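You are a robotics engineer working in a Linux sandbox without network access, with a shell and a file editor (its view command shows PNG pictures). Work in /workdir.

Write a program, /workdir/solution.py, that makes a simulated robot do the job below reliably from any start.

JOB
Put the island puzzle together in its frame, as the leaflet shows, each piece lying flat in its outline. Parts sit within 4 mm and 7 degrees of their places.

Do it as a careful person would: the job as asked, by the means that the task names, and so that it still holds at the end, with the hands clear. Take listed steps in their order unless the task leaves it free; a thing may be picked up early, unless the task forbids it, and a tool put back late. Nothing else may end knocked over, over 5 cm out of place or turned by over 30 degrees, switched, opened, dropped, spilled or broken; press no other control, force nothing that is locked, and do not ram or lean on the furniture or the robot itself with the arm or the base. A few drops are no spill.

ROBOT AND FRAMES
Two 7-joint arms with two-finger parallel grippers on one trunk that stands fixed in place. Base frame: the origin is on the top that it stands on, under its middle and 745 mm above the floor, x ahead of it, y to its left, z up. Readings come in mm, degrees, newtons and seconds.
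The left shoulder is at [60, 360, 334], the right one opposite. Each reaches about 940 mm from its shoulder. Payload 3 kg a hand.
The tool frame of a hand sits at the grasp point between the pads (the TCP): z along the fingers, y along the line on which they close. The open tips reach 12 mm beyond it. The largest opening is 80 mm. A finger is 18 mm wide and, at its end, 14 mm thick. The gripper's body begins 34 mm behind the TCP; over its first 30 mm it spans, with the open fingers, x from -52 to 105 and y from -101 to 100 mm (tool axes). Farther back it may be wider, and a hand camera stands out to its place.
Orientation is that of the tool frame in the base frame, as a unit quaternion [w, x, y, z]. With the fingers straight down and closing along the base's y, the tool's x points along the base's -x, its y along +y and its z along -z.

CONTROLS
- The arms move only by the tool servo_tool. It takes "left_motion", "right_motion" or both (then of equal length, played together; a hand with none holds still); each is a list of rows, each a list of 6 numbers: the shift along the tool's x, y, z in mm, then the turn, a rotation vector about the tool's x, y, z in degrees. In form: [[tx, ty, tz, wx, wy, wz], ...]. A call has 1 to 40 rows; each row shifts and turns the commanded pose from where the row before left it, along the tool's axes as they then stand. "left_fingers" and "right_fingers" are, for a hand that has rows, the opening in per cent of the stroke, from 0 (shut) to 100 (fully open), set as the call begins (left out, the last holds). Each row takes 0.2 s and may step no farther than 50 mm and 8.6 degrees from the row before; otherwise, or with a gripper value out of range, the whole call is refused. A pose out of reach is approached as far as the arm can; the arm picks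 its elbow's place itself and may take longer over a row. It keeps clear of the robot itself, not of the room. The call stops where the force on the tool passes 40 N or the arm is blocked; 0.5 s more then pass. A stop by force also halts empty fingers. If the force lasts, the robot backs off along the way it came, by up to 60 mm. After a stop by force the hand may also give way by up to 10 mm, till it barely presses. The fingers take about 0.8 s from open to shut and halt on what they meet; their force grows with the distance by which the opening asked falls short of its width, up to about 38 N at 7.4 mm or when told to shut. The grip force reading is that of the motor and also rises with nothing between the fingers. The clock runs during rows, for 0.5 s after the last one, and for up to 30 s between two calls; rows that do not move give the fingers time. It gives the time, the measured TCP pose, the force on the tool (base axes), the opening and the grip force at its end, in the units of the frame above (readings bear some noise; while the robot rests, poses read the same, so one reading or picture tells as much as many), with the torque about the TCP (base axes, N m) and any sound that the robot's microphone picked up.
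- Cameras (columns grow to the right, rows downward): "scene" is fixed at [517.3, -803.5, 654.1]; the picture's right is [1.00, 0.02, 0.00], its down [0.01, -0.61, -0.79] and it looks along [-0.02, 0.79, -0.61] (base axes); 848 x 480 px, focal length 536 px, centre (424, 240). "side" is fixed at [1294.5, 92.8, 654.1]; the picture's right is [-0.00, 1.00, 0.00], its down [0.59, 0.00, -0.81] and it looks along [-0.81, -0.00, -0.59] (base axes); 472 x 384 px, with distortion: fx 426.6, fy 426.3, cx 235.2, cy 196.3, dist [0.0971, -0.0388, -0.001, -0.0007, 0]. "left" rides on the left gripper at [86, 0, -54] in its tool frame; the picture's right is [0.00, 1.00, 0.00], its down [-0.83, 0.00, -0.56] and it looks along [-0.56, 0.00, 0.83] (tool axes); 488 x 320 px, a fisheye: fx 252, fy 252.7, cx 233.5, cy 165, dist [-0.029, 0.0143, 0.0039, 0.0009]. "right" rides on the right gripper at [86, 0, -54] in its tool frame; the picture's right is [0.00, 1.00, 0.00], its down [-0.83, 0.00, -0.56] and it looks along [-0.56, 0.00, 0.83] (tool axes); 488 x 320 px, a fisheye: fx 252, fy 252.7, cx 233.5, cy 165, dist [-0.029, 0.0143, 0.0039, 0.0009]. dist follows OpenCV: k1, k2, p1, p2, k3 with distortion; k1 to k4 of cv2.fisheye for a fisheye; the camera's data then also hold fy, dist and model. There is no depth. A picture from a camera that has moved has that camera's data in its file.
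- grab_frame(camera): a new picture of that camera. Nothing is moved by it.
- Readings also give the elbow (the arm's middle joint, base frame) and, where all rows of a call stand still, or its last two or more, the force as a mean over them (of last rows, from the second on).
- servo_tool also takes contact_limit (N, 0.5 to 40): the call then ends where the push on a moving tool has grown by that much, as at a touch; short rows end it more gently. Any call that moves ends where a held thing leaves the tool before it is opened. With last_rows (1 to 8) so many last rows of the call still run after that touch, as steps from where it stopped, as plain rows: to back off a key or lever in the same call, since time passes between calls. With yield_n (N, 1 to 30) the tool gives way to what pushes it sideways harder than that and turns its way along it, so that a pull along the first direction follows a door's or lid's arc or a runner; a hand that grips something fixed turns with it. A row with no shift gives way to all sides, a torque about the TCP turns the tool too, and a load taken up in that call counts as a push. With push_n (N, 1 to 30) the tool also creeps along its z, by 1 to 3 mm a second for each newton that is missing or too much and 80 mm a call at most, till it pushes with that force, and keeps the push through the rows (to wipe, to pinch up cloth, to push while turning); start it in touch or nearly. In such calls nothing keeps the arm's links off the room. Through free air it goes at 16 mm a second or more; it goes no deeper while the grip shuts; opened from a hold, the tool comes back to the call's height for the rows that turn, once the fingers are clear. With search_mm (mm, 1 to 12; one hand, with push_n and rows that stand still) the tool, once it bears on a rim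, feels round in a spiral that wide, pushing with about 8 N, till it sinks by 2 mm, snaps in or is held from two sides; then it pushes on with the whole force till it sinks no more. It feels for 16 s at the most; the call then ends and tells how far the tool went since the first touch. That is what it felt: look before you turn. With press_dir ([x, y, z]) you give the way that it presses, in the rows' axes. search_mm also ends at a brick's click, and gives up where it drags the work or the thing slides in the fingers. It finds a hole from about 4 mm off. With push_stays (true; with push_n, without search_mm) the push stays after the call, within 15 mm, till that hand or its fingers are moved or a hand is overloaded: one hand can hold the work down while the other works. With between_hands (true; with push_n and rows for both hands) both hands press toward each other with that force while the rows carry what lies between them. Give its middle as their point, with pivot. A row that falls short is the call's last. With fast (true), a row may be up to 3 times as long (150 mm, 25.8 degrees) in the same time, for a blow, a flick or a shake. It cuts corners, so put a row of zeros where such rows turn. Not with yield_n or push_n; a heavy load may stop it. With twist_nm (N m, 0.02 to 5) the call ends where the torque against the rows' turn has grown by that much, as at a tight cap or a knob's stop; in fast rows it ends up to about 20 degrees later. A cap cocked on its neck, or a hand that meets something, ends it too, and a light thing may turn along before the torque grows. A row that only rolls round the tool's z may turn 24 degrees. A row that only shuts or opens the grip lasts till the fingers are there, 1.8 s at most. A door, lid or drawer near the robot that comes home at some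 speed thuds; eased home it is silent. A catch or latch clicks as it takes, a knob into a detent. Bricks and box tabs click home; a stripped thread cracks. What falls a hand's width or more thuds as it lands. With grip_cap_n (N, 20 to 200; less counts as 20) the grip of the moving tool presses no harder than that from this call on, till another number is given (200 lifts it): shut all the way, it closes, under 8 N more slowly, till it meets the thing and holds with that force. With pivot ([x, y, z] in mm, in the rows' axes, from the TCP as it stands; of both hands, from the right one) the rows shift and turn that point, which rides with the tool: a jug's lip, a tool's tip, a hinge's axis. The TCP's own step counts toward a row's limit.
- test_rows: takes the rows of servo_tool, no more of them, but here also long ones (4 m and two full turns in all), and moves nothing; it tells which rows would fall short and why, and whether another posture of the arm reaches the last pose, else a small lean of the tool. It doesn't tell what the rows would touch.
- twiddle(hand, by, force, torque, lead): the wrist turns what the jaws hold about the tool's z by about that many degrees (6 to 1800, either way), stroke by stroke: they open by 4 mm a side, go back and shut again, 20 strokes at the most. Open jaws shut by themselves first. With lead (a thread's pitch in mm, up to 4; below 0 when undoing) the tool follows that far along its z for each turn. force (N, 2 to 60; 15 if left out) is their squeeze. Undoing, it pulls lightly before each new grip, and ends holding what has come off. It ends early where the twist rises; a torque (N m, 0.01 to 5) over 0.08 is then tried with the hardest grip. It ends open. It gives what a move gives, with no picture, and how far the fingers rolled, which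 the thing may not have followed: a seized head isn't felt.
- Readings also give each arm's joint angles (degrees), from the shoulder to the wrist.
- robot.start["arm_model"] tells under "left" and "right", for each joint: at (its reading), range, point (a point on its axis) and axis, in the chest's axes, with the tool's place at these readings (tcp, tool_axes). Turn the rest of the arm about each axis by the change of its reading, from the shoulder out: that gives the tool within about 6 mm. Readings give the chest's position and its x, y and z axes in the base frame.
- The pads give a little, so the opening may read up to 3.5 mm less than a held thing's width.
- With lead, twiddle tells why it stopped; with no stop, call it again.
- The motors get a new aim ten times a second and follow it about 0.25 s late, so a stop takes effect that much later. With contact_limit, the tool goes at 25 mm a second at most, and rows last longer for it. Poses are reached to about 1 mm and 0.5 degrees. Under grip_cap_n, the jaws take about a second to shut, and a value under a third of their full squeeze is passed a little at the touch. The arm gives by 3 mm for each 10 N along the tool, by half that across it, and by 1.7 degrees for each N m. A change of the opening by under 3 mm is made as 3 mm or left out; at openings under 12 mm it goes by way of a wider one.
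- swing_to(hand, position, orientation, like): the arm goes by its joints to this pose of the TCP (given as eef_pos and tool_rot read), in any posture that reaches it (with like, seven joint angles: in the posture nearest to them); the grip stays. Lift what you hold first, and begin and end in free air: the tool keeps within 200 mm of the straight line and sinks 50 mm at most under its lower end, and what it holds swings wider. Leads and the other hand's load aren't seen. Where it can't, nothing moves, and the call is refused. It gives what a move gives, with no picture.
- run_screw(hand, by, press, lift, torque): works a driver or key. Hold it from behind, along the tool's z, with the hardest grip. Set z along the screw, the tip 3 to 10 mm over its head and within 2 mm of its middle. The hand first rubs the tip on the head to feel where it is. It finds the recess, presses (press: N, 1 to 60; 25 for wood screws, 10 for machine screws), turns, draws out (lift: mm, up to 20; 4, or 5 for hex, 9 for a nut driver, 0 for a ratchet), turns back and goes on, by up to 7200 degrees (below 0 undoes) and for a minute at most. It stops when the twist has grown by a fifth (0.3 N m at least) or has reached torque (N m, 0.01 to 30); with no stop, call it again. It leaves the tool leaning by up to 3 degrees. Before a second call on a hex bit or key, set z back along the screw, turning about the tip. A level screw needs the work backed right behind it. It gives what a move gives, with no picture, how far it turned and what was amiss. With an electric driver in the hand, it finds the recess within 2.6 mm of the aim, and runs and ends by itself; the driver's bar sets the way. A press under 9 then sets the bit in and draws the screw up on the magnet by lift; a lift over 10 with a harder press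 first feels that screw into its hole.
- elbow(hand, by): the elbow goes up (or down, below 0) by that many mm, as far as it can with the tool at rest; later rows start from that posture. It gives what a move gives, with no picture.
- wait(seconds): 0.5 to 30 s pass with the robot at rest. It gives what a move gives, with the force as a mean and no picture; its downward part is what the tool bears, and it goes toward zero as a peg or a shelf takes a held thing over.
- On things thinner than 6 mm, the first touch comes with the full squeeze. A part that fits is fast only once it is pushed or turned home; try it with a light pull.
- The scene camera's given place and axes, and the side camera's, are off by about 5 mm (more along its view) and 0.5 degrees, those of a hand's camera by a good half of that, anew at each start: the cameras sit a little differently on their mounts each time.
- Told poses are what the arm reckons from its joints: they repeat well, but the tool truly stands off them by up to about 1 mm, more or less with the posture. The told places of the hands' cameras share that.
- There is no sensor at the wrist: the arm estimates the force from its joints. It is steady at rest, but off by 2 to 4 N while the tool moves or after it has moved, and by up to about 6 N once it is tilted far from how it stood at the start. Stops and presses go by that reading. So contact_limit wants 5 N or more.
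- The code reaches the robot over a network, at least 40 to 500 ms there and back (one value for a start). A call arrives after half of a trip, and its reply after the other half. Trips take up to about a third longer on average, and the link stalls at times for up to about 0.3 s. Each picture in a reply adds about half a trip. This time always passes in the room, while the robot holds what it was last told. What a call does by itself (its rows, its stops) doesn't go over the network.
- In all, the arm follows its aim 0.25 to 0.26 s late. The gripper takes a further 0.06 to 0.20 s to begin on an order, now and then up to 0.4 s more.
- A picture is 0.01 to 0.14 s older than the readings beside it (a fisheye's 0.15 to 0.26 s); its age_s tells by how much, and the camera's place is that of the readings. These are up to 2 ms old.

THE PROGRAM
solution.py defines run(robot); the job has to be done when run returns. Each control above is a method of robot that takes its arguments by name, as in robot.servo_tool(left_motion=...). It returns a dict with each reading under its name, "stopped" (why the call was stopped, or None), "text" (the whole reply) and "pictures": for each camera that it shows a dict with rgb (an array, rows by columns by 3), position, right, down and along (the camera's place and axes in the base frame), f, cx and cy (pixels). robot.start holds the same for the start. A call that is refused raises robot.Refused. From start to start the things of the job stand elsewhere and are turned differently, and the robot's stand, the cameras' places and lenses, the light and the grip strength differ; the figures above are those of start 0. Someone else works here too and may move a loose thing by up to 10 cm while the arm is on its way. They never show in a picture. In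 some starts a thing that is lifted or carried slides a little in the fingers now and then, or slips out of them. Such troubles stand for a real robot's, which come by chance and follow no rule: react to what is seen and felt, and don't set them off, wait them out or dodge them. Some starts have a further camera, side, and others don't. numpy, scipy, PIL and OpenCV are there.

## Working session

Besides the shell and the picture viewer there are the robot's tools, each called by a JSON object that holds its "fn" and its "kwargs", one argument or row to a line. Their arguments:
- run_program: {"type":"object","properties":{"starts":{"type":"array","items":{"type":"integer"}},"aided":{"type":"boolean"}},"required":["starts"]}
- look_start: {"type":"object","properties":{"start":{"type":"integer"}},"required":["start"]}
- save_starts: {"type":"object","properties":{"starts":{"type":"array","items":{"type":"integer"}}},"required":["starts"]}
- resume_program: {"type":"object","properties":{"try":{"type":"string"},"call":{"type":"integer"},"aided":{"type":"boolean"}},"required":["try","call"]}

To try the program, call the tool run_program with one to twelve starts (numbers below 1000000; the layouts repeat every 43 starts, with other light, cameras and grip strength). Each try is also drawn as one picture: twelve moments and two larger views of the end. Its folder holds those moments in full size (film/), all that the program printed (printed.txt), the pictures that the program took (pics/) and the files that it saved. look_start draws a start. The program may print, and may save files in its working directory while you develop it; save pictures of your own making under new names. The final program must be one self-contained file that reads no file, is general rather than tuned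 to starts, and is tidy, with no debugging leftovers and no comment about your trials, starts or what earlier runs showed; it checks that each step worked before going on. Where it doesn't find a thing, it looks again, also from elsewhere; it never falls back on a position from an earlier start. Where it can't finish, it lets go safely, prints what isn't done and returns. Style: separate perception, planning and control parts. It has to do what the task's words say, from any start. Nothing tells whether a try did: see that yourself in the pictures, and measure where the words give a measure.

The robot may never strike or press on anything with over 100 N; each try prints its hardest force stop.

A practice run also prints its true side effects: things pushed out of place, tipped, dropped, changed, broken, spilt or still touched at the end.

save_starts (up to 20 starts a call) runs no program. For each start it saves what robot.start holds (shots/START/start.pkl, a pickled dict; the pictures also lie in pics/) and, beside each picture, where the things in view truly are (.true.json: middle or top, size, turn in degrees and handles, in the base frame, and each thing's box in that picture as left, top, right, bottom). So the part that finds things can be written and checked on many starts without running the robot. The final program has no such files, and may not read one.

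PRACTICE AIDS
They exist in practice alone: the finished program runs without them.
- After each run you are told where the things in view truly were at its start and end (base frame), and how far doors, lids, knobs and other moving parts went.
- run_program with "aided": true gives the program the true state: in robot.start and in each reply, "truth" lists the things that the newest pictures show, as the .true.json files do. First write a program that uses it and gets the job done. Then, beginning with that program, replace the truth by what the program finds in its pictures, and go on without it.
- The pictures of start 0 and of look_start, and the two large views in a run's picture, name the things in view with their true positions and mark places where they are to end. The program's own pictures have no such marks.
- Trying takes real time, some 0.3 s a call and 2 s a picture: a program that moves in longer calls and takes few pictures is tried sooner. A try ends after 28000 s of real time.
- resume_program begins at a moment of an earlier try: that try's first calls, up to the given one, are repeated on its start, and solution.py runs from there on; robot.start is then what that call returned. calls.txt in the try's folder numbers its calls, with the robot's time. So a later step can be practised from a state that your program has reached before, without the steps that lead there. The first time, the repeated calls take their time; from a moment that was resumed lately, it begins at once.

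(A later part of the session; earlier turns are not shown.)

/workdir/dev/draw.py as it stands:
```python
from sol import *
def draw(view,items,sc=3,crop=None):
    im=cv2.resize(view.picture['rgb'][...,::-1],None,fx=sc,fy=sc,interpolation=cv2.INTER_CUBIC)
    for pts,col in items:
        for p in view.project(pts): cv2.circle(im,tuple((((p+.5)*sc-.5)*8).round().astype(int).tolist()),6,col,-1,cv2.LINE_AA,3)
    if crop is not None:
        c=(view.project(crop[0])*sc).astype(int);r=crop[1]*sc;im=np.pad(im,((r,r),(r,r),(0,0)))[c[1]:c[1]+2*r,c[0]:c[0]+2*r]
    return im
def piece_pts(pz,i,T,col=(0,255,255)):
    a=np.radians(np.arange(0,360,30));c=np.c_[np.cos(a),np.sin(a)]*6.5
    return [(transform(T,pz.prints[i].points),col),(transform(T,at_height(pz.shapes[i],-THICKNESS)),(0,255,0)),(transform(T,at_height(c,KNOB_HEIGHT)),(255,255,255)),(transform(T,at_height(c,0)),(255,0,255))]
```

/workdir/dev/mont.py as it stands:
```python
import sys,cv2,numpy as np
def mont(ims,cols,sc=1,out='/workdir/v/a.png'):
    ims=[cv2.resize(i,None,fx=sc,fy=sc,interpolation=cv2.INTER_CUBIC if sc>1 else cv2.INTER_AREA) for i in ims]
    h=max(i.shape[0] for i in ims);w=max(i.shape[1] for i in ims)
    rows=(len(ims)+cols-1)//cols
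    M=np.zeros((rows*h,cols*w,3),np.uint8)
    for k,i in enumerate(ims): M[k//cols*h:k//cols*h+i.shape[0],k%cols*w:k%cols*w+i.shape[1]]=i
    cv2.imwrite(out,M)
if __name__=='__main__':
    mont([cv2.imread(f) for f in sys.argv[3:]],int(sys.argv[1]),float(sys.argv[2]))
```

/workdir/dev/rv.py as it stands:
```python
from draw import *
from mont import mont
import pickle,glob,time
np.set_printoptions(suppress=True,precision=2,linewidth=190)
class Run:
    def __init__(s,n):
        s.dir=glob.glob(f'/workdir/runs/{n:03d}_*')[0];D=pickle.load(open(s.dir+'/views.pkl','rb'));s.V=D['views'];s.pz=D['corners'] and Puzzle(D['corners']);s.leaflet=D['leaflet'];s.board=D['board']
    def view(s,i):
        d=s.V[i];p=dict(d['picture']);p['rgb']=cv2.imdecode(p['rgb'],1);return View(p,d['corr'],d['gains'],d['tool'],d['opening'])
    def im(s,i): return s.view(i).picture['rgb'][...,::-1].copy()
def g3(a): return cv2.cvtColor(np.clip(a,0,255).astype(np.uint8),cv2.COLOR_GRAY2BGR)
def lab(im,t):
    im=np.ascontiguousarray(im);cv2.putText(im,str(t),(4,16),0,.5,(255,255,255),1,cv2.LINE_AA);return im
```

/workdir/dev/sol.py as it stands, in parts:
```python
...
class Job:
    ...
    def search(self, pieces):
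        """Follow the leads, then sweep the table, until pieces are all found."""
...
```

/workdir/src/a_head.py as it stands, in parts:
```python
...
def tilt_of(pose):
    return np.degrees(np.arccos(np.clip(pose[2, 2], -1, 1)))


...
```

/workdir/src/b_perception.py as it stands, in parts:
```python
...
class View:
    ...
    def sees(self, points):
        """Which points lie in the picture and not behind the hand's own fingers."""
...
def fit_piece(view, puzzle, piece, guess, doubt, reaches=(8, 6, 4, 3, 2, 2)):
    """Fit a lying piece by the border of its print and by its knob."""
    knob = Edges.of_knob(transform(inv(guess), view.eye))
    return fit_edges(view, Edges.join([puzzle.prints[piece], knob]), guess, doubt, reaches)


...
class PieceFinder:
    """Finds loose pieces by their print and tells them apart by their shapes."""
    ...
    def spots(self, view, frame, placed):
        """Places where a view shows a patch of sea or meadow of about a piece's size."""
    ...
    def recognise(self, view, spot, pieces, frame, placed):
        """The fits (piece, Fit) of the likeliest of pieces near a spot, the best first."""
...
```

```bash
cd /workdir && sed -n 135,250p src/b_perception.py; cat dev/common.py
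```

```text
        return Edges(transform(pose, self.points), self.normals @ pose[:3, :3].T, self.is_line)


@dataclass
class Fit:
    pose: np.ndarray
    support: float = 0.0    # share of the visible edge points that the picture bears out
    seen: float = 0.0       # share of the edge points that are visible


def trace(view, edges, pose, reach):
    """Seek each edge point across its edge, up to reach pixels from where pose puts it.

    Gives the expected pixels, the directions of the search, the offsets found (NaN
    where there is no edge) and the pixels to a mm.
    """
    points = transform(pose, edges.points)
    tangents = edges.normals[:, [1, 0, 2]] * [-1, 1, 0] @ pose[:3, :3].T
    pixels, ahead, beside = view.project(
        np.stack([points, points + tangents, points + edges.normals @ pose[:3, :3].T]))
    along = unit(ahead - pixels)
    across = along[:, ::-1] * [1, -1]
    scale = ((beside - pixels) * across).sum(1)
    across *= np.sign(scale)[:, None]

    steps = np.arange(-reach - 3, reach + 3.1, 0.5)
    strips = pixels[:, None] + across[:, None] * steps[:, None]
    strips = strips + np.array([-1.2, 0, 1.2])[:, None, None, None] * along[:, None]
    light, paint = lookup(view.light, strips).mean(0), lookup(view.paint, strips).mean(0)
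    ground = (paint / light)[:, abs(steps - 3.5) < 1.1].mean(1, keepdims=True)
    paint -= np.clip(ground, 0, FLOOR_PAINT) * light
    before, middle, after = light[:, :-10], light[:, 5:-5], light[:, 10:]
    line = (before + after) / 2 - middle
    is_line = edges.is_line[:, None]
    response = np.where(is_line, line, paint[:, 3:-7] - paint[:, 7:-3])
    strength = (response - is_line * abs(before - after) / 2) / before

    low, peak, high = response[:, :-2], response[:, 1:-1], response[:, 2:]
    steps, strength = steps[6:-6], strength[:, 1:-1]
    merit = (peak > low) * (peak >= high) * (strength > 0.055) * np.minimum(strength, 0.2)
    best = np.arange(len(points)), (merit * np.exp(-(steps / reach) ** 2)).argmax(1)
    bend = np.minimum(low[best] - 2 * peak[best] + high[best], -1e-6)
    offsets = steps[best[1]] + 0.25 * (low[best] - high[best]) / bend
    return pixels, across, np.where(merit[best] > 0, offsets, np.nan), abs(scale)


def fit_edges(view, edges, guess, doubt, reaches=(8, 5, 3, 2, 2)):
    """Fit a thing's pose to its edges. Doubt is how far off each of guess's six numbers may be."""
    step, stiffness = np.zeros(6), np.diag(1 / np.asarray(doubt, float) ** 2)
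    for reach in reaches:
        pose = guess @ motion(step)
        visible = edges.only(view.sees(transform(pose, edges.points)))
        if len(visible.points) < 12:
            return Fit(guess)
        pixels, across, offsets, _ = trace(view, visible, pose, reach)
        nudged = view.project(np.stack([transform(guess @ motion(step + nudge), visible.points)
                                        for nudge in np.eye(6) * 0.01]))
        found = ~np.isnan(offsets)
        slopes, offsets = (((nudged - pixels) * across).sum(-1).T / 0.01)[found], offsets[found]
        change = np.zeros(6)
        for spread in np.geomspace(reach / 2, reach / 5, 5):
            weights = 2 / (1 + ((offsets - slopes @ change) / (1.5 * spread)) ** 2) ** 2
            change = np.linalg.solve(slopes.T * weights @ slopes + stiffness,
                                     slopes.T * weights @ offsets - stiffness @ step)
        step += change
    support = np.exp(-((offsets - slopes @ change) / 0.8) ** 2).sum() / len(found)
    return Fit(guess @ motion(step), support, len(found) / len(edges.points))


# ---- The frame, the leaflet and the board --------------------------------------------

def blueness(view):
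    return np.clip(((view.colour[..., 2] - view.colour[..., 0]) / view.light + 0.05) / 0.2, 0, 1)


def redness(view):
    red, green, blue = np.moveaxis(view.colour, -1, 0)
    return np.clip(np.minimum(red - 2 * green + blue, red - green) / view.light / 0.2 - 1, 0, 1)


def yellowness(view):
    least = np.minimum(view.colour[..., 0], view.colour[..., 1])
    return np.clip((least - view.colour[..., 2]) / view.light / 0.15, 0, 1)


def whiteness(view):
    least, most = view.colour.min(2), view.colour.max(2)
    return np.clip((least / (most + 1) - 0.6) / 0.15, 0, 1) * np.clip((least - 50) / 40, 0, 1)


def find_frame(views):
    """Where a blue ring of the frame's size surrounds a yellowish floor, roughly, or None."""
    pitch = 4.0
    table = at_height(grid(TABLE_MIDDLE, TABLE_HALF, pitch), FLOOR_TOP + RIM_HEIGHT / 2)
    blue, yellow = merged(views, table, blueness), merged(views, table, yellowness)
    patch = grid((0, 0), (202, 202), pitch)
    best_score, best = 0.7, None
    for yaw in np.arange(-45.0, 135.0, 3.0):
        out = outside_by(rectangle(FRAME_INNER), patch @ turn_z(yaw)[:2, :2])
        ring, floor, beyond = (out > 0) & (out < 18), (out > -20) & (out < 0), abs(out - 28) < 8
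        score = cv2.filter2D(blue, -1, ring / ring.sum() - beyond / beyond.sum())
        score += cv2.filter2D(yellow, -1, floor / floor.sum() - ring / ring.sum())
        if score.max() > best_score:
            x, y, _ = table.reshape(-1, 3)[score.argmax()]
            best_score, best = score.max(), flat_pose(x, y, FLOOR_TOP, yaw)
    return best


def find_leaflet(views, frame):
    """Where a white sheet of the leaflet's size stands facing the frame, or None."""
    share = np.linspace(0.04, 0.96, 10)[:, None]
    right, up = np.array([1.0, 0, 0]), unit(LEAFLET_SLOPE)
    foot, side = (2 * share - 1) * LEAFLET_HALF_WIDTH * right, share * LEAFLET_SLOPE
    rim = np.concatenate([foot, foot + LEAFLET_SLOPE, side - LEAFLET_HALF_WIDTH * right,
                          side + LEAFLET_HALF_WIDTH * right])
    outward = np.repeat([-up, up, -right, right], len(share), 0)
import pickle,json,numpy as np,cv2,glob
def load(s):
    d=pickle.load(open(f'/workdir/shots/{s}/start.pkl','rb'))
    th={}
    for f in glob.glob(f'/workdir/shots/{s}/pics/*.true.json'):
        for t in json.load(open(f))['things']: th[(t['name'],tuple(t['centre']))]=t
    return d,list(th.values())
```

```bash
cd /workdir && ls runs/008_start3 runs/008_start3/film; sed -n 1,3p runs/008_start3/log.txt; grep -n "" runs/008_start3/log.txt | sed -n '230,300p' | cut -c1-200
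```

```text
runs/008_start3:
calls.txt
film
film.png
log.txt
pics
printed.txt
solution.py
views.pkl

runs/008_start3/film:
00_0s.png
01_38s.png
02_79s.png
03_123s.png
04_182s.png
05_262s.png
06_363s.png
07_501s.png
08_690s.png
09_812s.png
10_955s.png
11_1075s.png
[    1.8 v-1]   move right [527.4 -51.6 400. ] err [-0.1 -0.3 -0.3] 0.0 F [-0.3, 0.2, 1.1] 80.0   
[    3.8 v-1]   move left [534.5 407.1 400. ] err [-0.1 -0.3 -0.4] 0.0 F [-1.6, -0.9, 2.4] 80.0   
[    7.8 v1]   swing right 1 [ 360.48 -570.4   447.74] [-35.4 -35.1   0.4 135.2   0.   79.8 -44.8] dq 0.4
230:[  382.6 v56]   move left [ 604.23 -109.16  111.41] err [ 0.77 -0.44 -0.21] 0.37 F [-2.0, -0.5, 0.9] 27.5   
231:[  382.6 v57]   framefit [-0.14  0.52  0.24  0.06 -0.03  0.02] 0.81 0.75
232:[  382.6 v57] seat 2 True [ 0.04 -0.93 -0.46] want [-0.5   0.38] 0.46
233:[  382.6 v57] seat 0 False [-0.5 -0.5  0. ] want [-0.5 -0.5] 0.36
234:[  389.6 v57]   swing left 1 [360.48 570.4  447.74] [-35.2 -35.    0.2 134.9   0.2  80.1 -45.3] dq 0.3
235:[  393.1 v57]   swing right 1 [ 512.35 -308.95   89.19] [ 12.   17.3  -3.1 134.8 -12.5  44.  -22.7] dq 1.5
236:[  393.1 v57] goto right cost 1.6 of 308 lean 18 
237:[  394.8 v57]   fingers right 50 39.7 0.0 [-1.6, 1.3, 0.4]
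238:[  394.8 v58] noted [7, 4] known 12
239:[  394.8 v58] approached 4 [ 511.45 -309.53   16.83  161.96    0.15]
240:[  397.2 v58]   move right [ 512.4  -308.67   62.02] err [ 0.2  -0.53 -0.02] 0.23 F [-1.3, 0.5, 2.1] 39.7   
241:[  399.6 v58]   move right [ 512.4  -308.67   34.02] err [0.3  0.07 0.08] 0.23 F [0.7, 2.4, -0.8] 39.7 g  
242:[  401.4 v58]   fingers right 0 12.6 34.5 [0.6, 2.4, -0.6]
243:[  403.2 v58]   move right [ 512.4  -308.67   76.59] err [-0.3   0.07  0.31] 0.23 F [-1.1, 1.8, -0.5] 12.6   
244:[  403.2 v59]   held 4 [ 0.22 -0.12  0.02  0.1  -0.22 -0.13] intool [-3.89  0.25 16.99] 0.88 0.68
245:[  407.9 v59]   move right [596.48 -53.75  76.77] err [-0.08 -0.25 -0.57] 0.28 F [-0.9, 0.5, 2.0] 12.6   
246:[  407.9 v60]   held 4 [-0.11 -0.62 -0.97 -0.86 -0.12  0.47] intool [-4.75  0.46 17.74] 0.77 0.67
247:[  407.9 v60]   framefit [-0.06 -0.38  0.23 -0.01 -0.06 -0.  ] 0.85 0.7
248:[  407.9 v60] entry 4 [5.   2.36 0.  ] 2.863819561238757
249:[  410.4 v60]   move right [594.15 -48.69  52.55] err [-0.25  0.09 -0.35] 0.39 F [-2.1, 0.5, 2.2] 12.6 g  
250:[  410.4 v61]   held 4 [-0.36 -0.07  0.05  0.44  0.48 -0.47] intool [-4.97  0.18 17.61] 0.83 0.68
251:[  410.4 v61]   framefit [-0.11 -0.24  0.35  0.07 -0.02 -0.07] 0.8 0.53
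252:[  410.4 v61] entry 4 [5.   2.36 0.  ] 2.863819561238757
253:[  413.6 v61]   move right [594.18 -48.62  42.05] err [-0.28 -0.18  0.25] 0.24 F [-0.6, 0.2, -0.2] 12.6 g  
254:[  416.1 v61]   move right [597.02 -54.12  41.55] err [-0.12 -0.28  0.15] 0.24 F [-1.0, 1.0, 0.0] 12.6 g  
255:[  417.7 v61]   move right [597.02 -54.12  40.25] err [-0.02 -0.28  0.05] 0.24 F [-1.1, 0.8, -0.1] 12.6 g  
256:[  419.3 v61]   fingers right 34 27.5 0.1 [-1.0, 0.8, 0.2]
257:[  421.4 v61]   move right [597.02 -54.12 110.25] err [ 0.28 -0.08 -0.55] 0.24 F [-2.3, 0.6, 2.6] 27.5   
258:[  421.4 v62]   framefit [ 0.16  0.38 -0.01  0.01 -0.09  0.03] 0.75 0.78
259:[  421.4 v62] seat 2 True [-0.21 -0.73 -0.03] want [-0.5   0.38] 0.63
260:[  421.4 v62] seat 0 True [-0.82 -0.76  0.02] want [-0.5 -0.5] 0.51
261:[  421.4 v62] seat 4 True [-0.4   0.73  0.31] want [-0.48 -0.5 ] 0.56
262:[  426.4 v62]   swing right 1 [ 566.38 -221.79   89.24] [ 22.3  25.1  -4.2 121.7 -13.6  47.7 -31.6] dq 1.1
263:[  426.4 v62] goto right cost 1.8 of 488 lean 18 
264:[  428.1 v62]   fingers right 50 39.7 0.2 [-0.7, 1.3, 0.0]
265:[  428.1 v63] noted [7, 8, 3] known 12
266:[  428.1 v63] approached 8 [ 564.93 -222.7    16.75   45.5     0.16]
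267:[  430.3 v63]   move right [ 565.56 -221.58   61.94] err [0.04 0.28 0.26] 0.32 F [-1.8, 2.6, 0.0] 39.7   
268:[  432.7 v63]   move right [ 565.56 -221.58   33.94] err [0.14 0.48 0.16] 0.32 F [-1.1, 1.0, 1.0] 39.7 g  
269:[  434.6 v63]   fingers right 0 12.6 34.1 [-1.2, 1.1, 1.1]
270:[  436.4 v63]   move right [ 565.56 -221.58   76.59] err [0.14 0.68 0.01] 0.32 F [-1.7, 1.9, 0.9] 12.6   
271:[  436.4 v64]   held 8 [ 0.47  0.48 -0.12 -0.03  0.45 -0.14] intool [-4.23  0.34 16.9 ] 0.93 0.54
272:[  440.6 v64]   move right [603.37   9.44  76.79] err [-0.07  0.06  0.21] 0.27 F [-0.4, -0.4, -0.1] 12.6   
273:[  440.6 v65]   held 8 [ 1.29  0.41 -2.53  0.44 -0.72  0.23] intool [-6.28  0.4  18.91] 0.8 0.54
274:[  440.6 v65]   framefit [-0.1   0.54 -0.03 -0.26 -0.06 -0.06] 0.73 0.59
275:[  440.6 v65] entry 8 [1.97 2.5  0.  ] 3.0
276:[  443.1 v65]   move right [600.49  10.19  54.2 ] err [0.51 0.51 0.3 ] 0.22 F [0.3, 0.3, 0.5] 12.6 g  
277:[  443.1 v66]   held 8 [-0.26 -0.2   1.17 -0.3   0.25 -0.15] intool [-5.62  0.26 17.9 ] 0.81 0.54
278:[  443.1 v66]   framefit [ 0.07  0.09  0.28 -0.45 -0.01  0.  ] 0.67 0.46
279:[  443.1 v66] entry 8 [1.97 2.5  0.  ] 3.0
280:[  445.0 v66]   move right [600.21  10.46  53.53] err [ 0.29 -0.76  0.07] 0.28 F [0.4, 0.8, 0.4] 12.6   
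281:[  446.4 v66]   move right [600.21  10.46  53.53] err [-0.01  0.64 -0.03] 0.33 F [0.1, 0.2, 0.2] 12.6   
282:[  449.5 v66]   move right [600.21  10.46  43.03] err [-0.11  0.64  0.37] 0.33 F [-0.7, 1.5, 0.2] 12.6 g  
283:[  451.5 v66]   move right [603.19   6.97  42.55] err [-0.89  0.83  0.05] 0.33 F [0.7, 1.0, -0.9] 12.6 g  
284:[  453.1 v66]   move right [603.19   6.97  41.25] err [-0.89  0.93  0.25] 0.33 F [0.9, 1.0, -0.3] 12.6 g  
285:[  454.8 v66]   fingers right 34 27.5 0.0 [1.0, 1.0, -0.2]
286:[  456.8 v66]   move right [603.19   6.97 111.25] err [-0.89  0.83 -0.45] 0.33 F [-1.9, 1.7, 0.6] 27.5   
287:[  456.8 v67]   framefit [ 0.04 -0.25  0.01  0.01 -0.03  0.04] 0.7 0.75
288:[  456.8 v67] seat 4 True [-0.2   1.25  0.36] want [-0.48 -0.5 ] 0.44
289:[  456.8 v67] seat 8 True [-0.79  0.46 -0.03] want [-1.5 -0.5] 0.49
290:[  464.5 v67]   swing right 1 [ 360.48 -570.4   447.74] [-35.3 -34.9   0.4 134.9   0.2  80.  -45. ] dq 0.4
291:[  470.5 v67]   swing left 1 [673.99 182.85  89.14] [17.1 43.3 -0.7 88.4 -1.3 66.2 -4.8] dq 0.4
292:[  470.5 v67] goto left cost 1.0 of 397 lean 18 
293:[  472.9 v67]   fingers left 50 40.5 0.1 [-2.6, -1.6, 1.5]
294:[  472.9 v68] noted [11] known 12
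295:[  472.9 v68] approached 11 [673.48 183.33  16.71  97.95   0.17]
296:[  475.1 v68]   move left [674.68 182.86  61.9 ] err [-0.28  0.24  0.5 ] 0.14 F [-2.7, -0.9, 0.4] 40.5   
297:[  477.6 v68]   move left [674.68 182.86  33.9 ] err [ 0.22  0.14 -0.2 ] 0.14 F [-2.8, -1.0, 0.8] 40.5 g  
298:[  479.4 v68]   fingers left 0 12.6 34.0 [-2.8, -1.1, 0.8]
299:[  481.2 v68]   move left [674.68 182.86  76.59] err [-0.38 -0.06 -0.19] 0.14 F [-1.3, -0.2, 1.0] 12.6   
300:[  481.2 v69]   held 11 [ 0.31 -0.38 -0.22  0.93 -0.18 -0.27] intool [-4.14  0.46 16.75] 0.91 0.68
```

View /workdir/runs/008_start3/film.png

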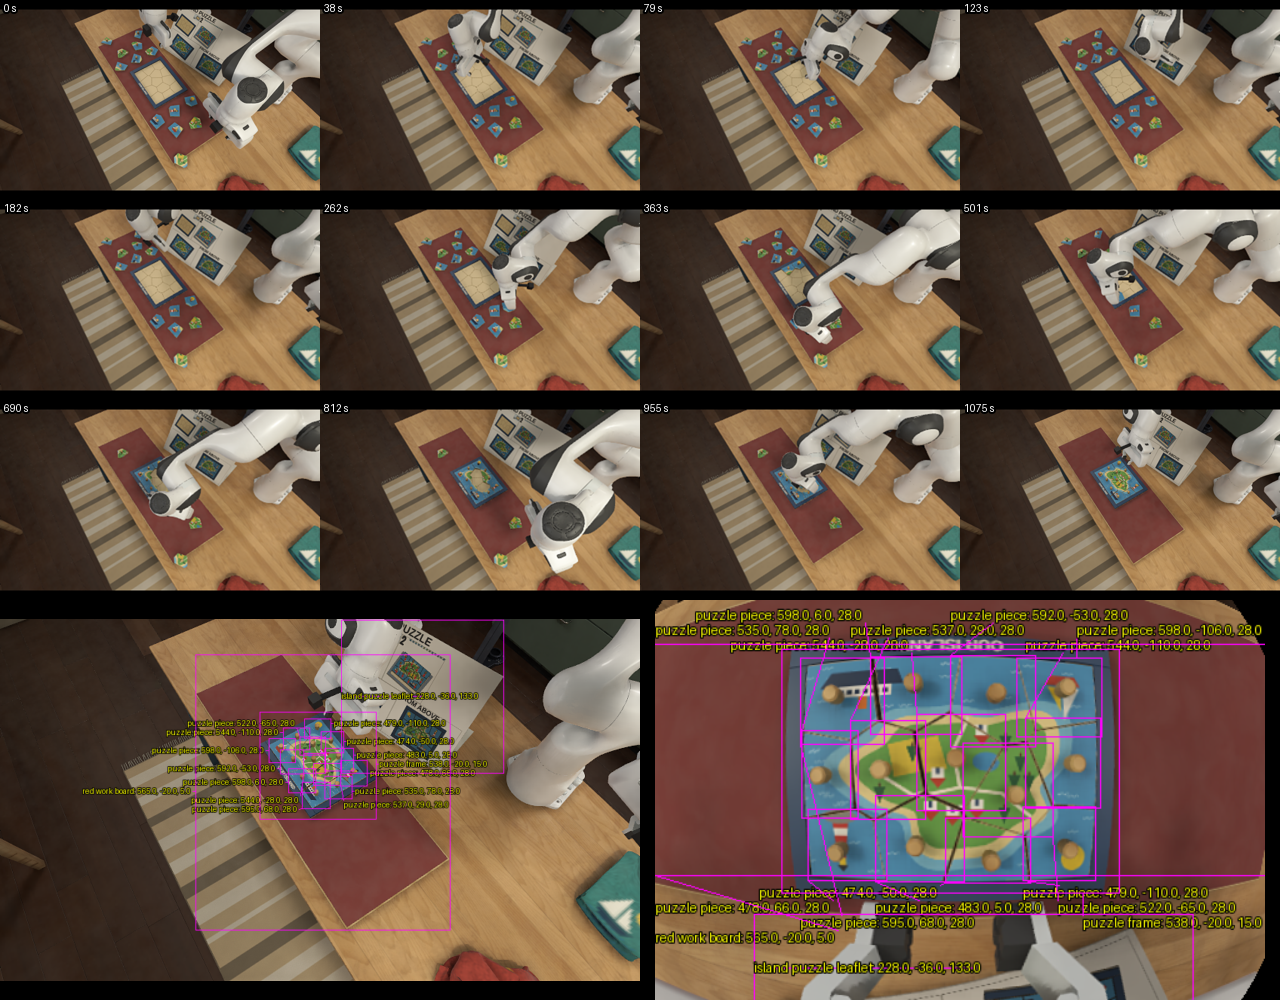

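```bash
cd /workdir/dev && export OMP_NUM_THREADS=1 OPENBLAS_NUM_THREADS=1 && cat > t9.py <<'EOF'
from rv import *
R=Run(8);pz=R.pz;F=PieceFinder(pz)
P9=R.V[142]['loose'][9];print(P9[:3,3],tilt_of(P9))
ims=[]
for i,d in enumerate(R.V[:143]):
    v=R.view(i)
    if d['frame'] is None: d['frame']=R.V[20]['frame']
    if v.sees(P9[None,:3,3])[0]:
        sp=F.spots(v,d['frame'],d['placed'])
        near=[s for s in sp if norm(s-P9[:2,3])<40]
        out=''
        if near and v.tool is not None:
            fits=F.recognise(v,near[0],[p for p in pz.pieces if p not in d['placed']],d['frame'],d['placed'])
            out=[(p,round(f.support,2),round(f.seen,2)) for p,f in fits[:3]]
        k=fit_piece(v,pz,9,P9,(3,3,3,3,3,3))
        print(i,d['cam'],round(norm(v.eye-P9[:3,3])),len(sp),near,out,round(k.support,2),round(k.seen,2))
        ims.append(lab(draw(v,[],3,(P9[:3,3],50)),i))
mont(ims[:15],5,0.8)
EOF
python t9.py
```

```text
Traceback (most recent call last):
  File "/workdir/dev/t9.py", line 3, in <module>
    P9=R.V[142]['loose'][9];print(P9[:3,3],tilt_of(P9))
       ~~~~~~~~~~~~~~~~~^^^
KeyError: 9
```

View /workdir/v/a.png

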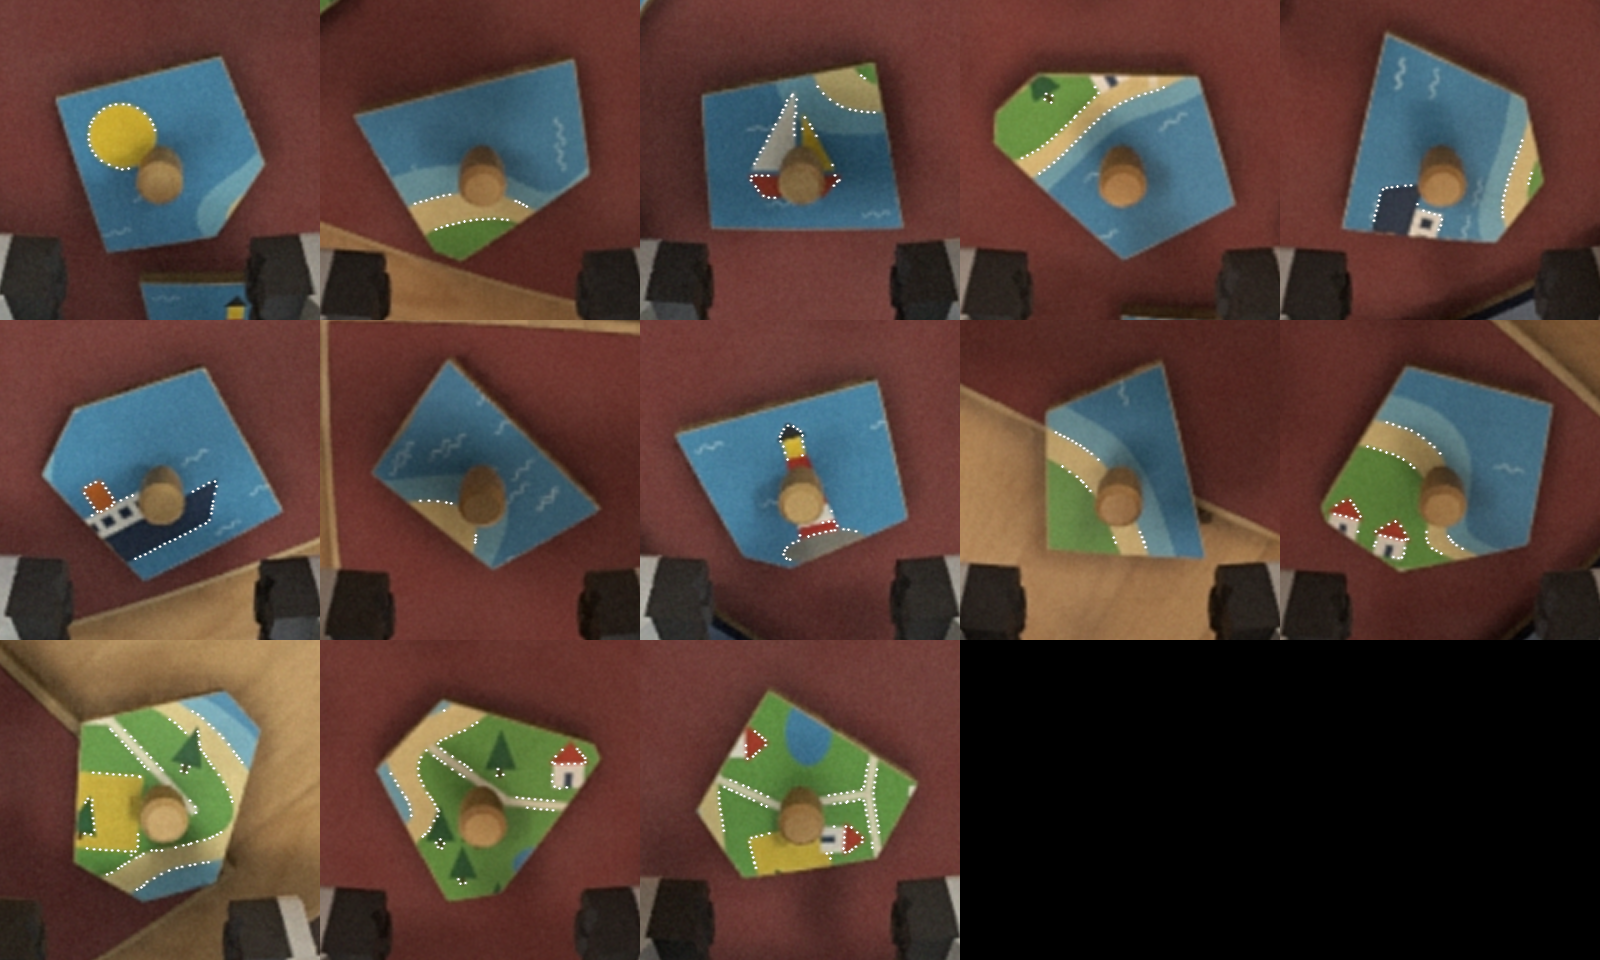

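```bash
cd /workdir/dev && export OMP_NUM_THREADS=1 OPENBLAS_NUM_THREADS=1 && sed -i "s/R.V\[142\]\['loose'\]/R.V[143]['loose']/" t9.py && python t9.py
```

```text
[683.45 408.86  15.34] 12.408707862311548
0 scene 972 24 [array([680.5, 413.5])]  0.91 1.0
1 side 1574 21 []  0.82 1.0
2 left 691 15 []  0.7 0.76
13 left 293 5 []  0.79 1.0
37 left 317 3 []  0.73 1.0
38 left 416 10 []  0.74 1.0
39 left 239 5 []  0.83 1.0
42 left 365 5 []  0.74 1.0
53 left 247 4 []  0.68 0.66
54 left 239 4 []  0.75 0.78
68 left 262 2 []  0.92 0.45
93 left 364 2 []  0.74 1.0
96 left 274 1 []  0.76 0.74
105 left 396 3 []  0.75 1.0
107 left 327 0 []  0.75 1.0
119 left 318 0 []  0.74 1.0
120 left 415 7 []  0.73 1.0
121 left 239 1 []  0.82 1.0
138 left 318 0 []  0.74 1.0
139 left 415 7 []  0.74 1.0
141 left 239 1 [array([674.5, 410.5])] [(9, np.float64(0.77), 1.0), (9, np.float64(0.45), 1.0), (3, np.float64(0.44), 1.0)] 0.78 1.0
142 left 160 2 [array([674.5, 422.5])] [(9, np.float64(0.86), 1.0), (6, np.float64(0.4), 1.0), (3, np.float64(0.39), 1.0)] 0.87 1.0
```

View /workdir/v/a.png

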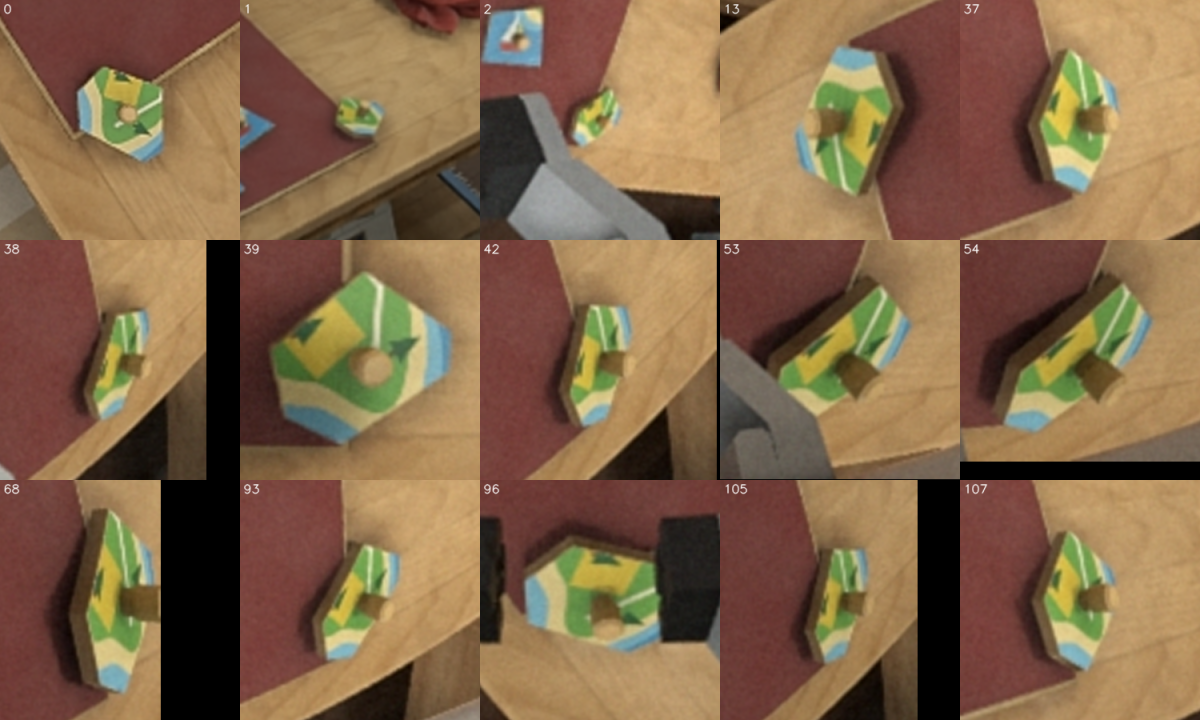

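```bash
cd /workdir && python - <<'EOF'
import re
L=open('runs/008_start3/log.txt').read().split('\n')
mv=[l for l in L if ' move ' in l or 'approached' in l]
for l in mv:
    if 'approached' in l: print(l[:40]);continue
    m=re.search(r'move (\w+) (\[.*?\]) err (\[.*?\]) (\S+)',l)
    z=float(m.group(2).strip('[]').split()[2])
    if 40<z<58: print('  ',m.group(1)[0],m.group(2),m.group(3),m.group(4))
EOF
```

```text
[  274.4 v43] approached 1 [488.45 201.8
   l [ 482.78 -109.24   52.14] [ 1.02 -0.16 -0.24] 0.22
   l [ 482.65 -109.12   53.03] [ 0.35 -0.28  0.17] 0.24
   l [ 482.65 -109.12   42.53] [ 0.55 -0.58 -0.03] 0.24
   l [ 479.78 -112.11   42.03] [ 1.12 -0.49 -0.53] 0.17
   l [ 479.78 -112.11   40.73] [ 0.82 -0.19 -0.33] 0.24
[  318.4 v48] approached 2 [ 673.44 -222
   r [ 546.77 -112.11   52.86] [0.33 0.31 0.44] 0.4
   r [ 547.35 -111.87   42.47] [0.25 0.07 0.13] 0.3
   r [ 544.73 -114.86   41.97] [0.87 0.96 0.53] 0.09
   r [ 544.73 -114.86   40.67] [0.37 0.66 0.03] 0.24
[  354.9 v53] approached 0 [619.23 270.4
   l [ 603.25 -103.78   53.73] [ 0.25  0.28 -0.13] 0.38
   l [ 603.42 -103.66   43.21] [ 0.68 -0.44 -0.01] 0.38
   l [ 604.23 -109.16   42.71] [ 0.77 -0.04  0.09] 0.38
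   l [ 604.23 -109.16   41.41] [ 0.67 -0.34  0.29] 0.38
[  394.8 v58] approached 4 [ 511.45 -309
   r [594.15 -48.69  52.55] [-0.25  0.09 -0.35] 0.39
   r [594.18 -48.62  42.05] [-0.28 -0.18  0.25] 0.24
   r [597.02 -54.12  41.55] [-0.12 -0.28  0.15] 0.24
   r [597.02 -54.12  40.25] [-0.02 -0.28  0.05] 0.24
[  428.1 v63] approached 8 [ 564.93 -222
   r [600.49  10.19  54.2 ] [0.51 0.51 0.3 ] 0.22
   r [600.21  10.46  53.53] [ 0.29 -0.76  0.07] 0.28
   r [600.21  10.46  53.53] [-0.01  0.64 -0.03] 0.33
   r [600.21  10.46  43.03] [-0.11  0.64  0.37] 0.33
   r [603.19   6.97  42.55] [-0.89  0.83  0.05] 0.33
   r [603.19   6.97  41.25] [-0.89  0.93  0.25] 0.33
[  472.9 v68] approached 11 [673.48 183.
   l [593.81  67.25  52.8 ] [ 0.29 -0.65 -0.1 ] 0.37
   l [593.76  67.12  52.18] [-0.16 -0.02  0.22] 0.49
   l [593.76  67.12  52.18] [-0.26  0.08  0.12] 0.32
   l [593.76  67.12  41.68] [0.44 0.48 0.12] 0.32
   l [599.26  68.59  41.17] [ 0.34 -0.69  0.03] 0.16
[  512.6 v73] approached 12 [ 457.36 -38
   r [535.    75.4   50.95] [ 1.2  -0.3  -0.45] 0.43
   r [534.76  75.4   51.08] [-0.26  0.6   0.02] 0.27
   r [534.76  75.4   40.58] [ 0.44  0.1  -0.18] 0.31
   r [538.33  78.4   40.08] [ 0.27 -0.4   0.12] 0.23
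[  554.9 v78] approached 10 [565.35 183.
   l [478.96  62.27  53.72] [ 0.54 -0.57  0.48] 0.36
   l [478.7   62.46  52.7 ] [-0.3   0.24 -0.4 ] 0.4
   l [478.7   62.46  42.2 ] [-0.1   0.04 -0.  ] 0.29
   l [476.85  67.97  41.67] [ 0.45 -0.17  0.23] 0.29
   l [476.85  67.97  40.37] [ 0.35 -0.07  1.43] 0.29
[  593.3 v83] approached 5 [ 654.27 -444
   r [473.19 -47.1   53.67] [ 0.71 -0.1  -0.37] 0.16
   r [473.29 -47.08  53.37] [-0.09  0.08  0.33] 0.46
   r [473.29 -47.08  42.87] [1.01 0.38 0.43] 0.46
   r [470.28 -49.64  42.37] [0.82 0.64 0.33] 0.46
   r [470.28 -49.64  41.07] [0.92 0.84 0.73] 0.46
[  629.8 v88] approached 7 [ 457.46 -222
   r [488.53   2.73  53.66] [ 0.07  0.37 -0.16] 0.25
   r [488.59   4.42  53.54] [ 0.41 -0.02  0.16] 0.3
   r [488.59   4.42  53.54] [0.41 0.08 0.06] 0.47
   r [488.59   4.42  53.54] [-1.09 -0.32  0.06] 0.3
   r [488.59   4.42  53.54] [ 0.21  0.18 -0.34] 0.17
   r [488.59   4.42  43.04] [ 0.71  0.48 -0.24] 0.24
   r [483.1    5.59  42.54] [ 1.1   0.51 -0.04] 0.24
   r [483.1    5.59  41.24] [1.5  0.61 0.06] 0.17
[  940.1 v142] approached 9 [683.45 408.
   l [539.81  31.33  52.09] [-0.41 -0.53  0.51] 0.26
   l [539.52  30.45  52.04] [-0.12  0.25  0.46] 0.33
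   l [539.52  30.45  41.54] [ 0.28  0.35 -0.04] 0.33
   l [540.4   30.41  41.05] [0.6  0.79 0.45] 0.33
[  981.8 v147] approached 3 [ 619.28 -30
   r [521.09 -65.94  53.84] [-0.19 -0.06  0.26] 0.25
   r [522.33 -66.27  52.05] [0.17 0.87 0.15] 0.14
   r [522.33 -66.27  52.05] [ 0.27 -0.73 -0.65] 0.14
   r [522.33 -66.27  52.05] [-0.33 -0.03  0.05] 0.14
   r [522.33 -66.27  52.05] [0.17 0.37 0.05] 0.14
   r [522.33 -66.27  41.55] [1.07 0.07 0.85] 0.22
   r [522.02 -67.72  41.05] [0.68 0.52 0.85] 0.13
[ 1025.0 v152] approached 6 [514.1  297.
   l [544.85 -22.12  56.2 ] [0.35 0.02 0.5 ] 0.25
   l [544.57 -22.19  56.74] [-0.07 -0.51 -0.04] 0.2
   l [544.57 -22.19  56.74] [-0.07 -0.51 -0.14] 0.33
   l [544.57 -22.19  56.74] [-0.17  0.89 -0.34] 0.47
   l [544.57 -22.19  56.74] [ 0.63 -0.31  0.86] 0.33
   l [544.57 -22.19  46.24] [0.43 0.09 1.06] 0.33
   l [544.57 -22.19  45.74] [0.73 0.49 0.36] 0.35
   l [544.57 -22.19  44.44] [0.83 0.59 1.26] 0.35
```

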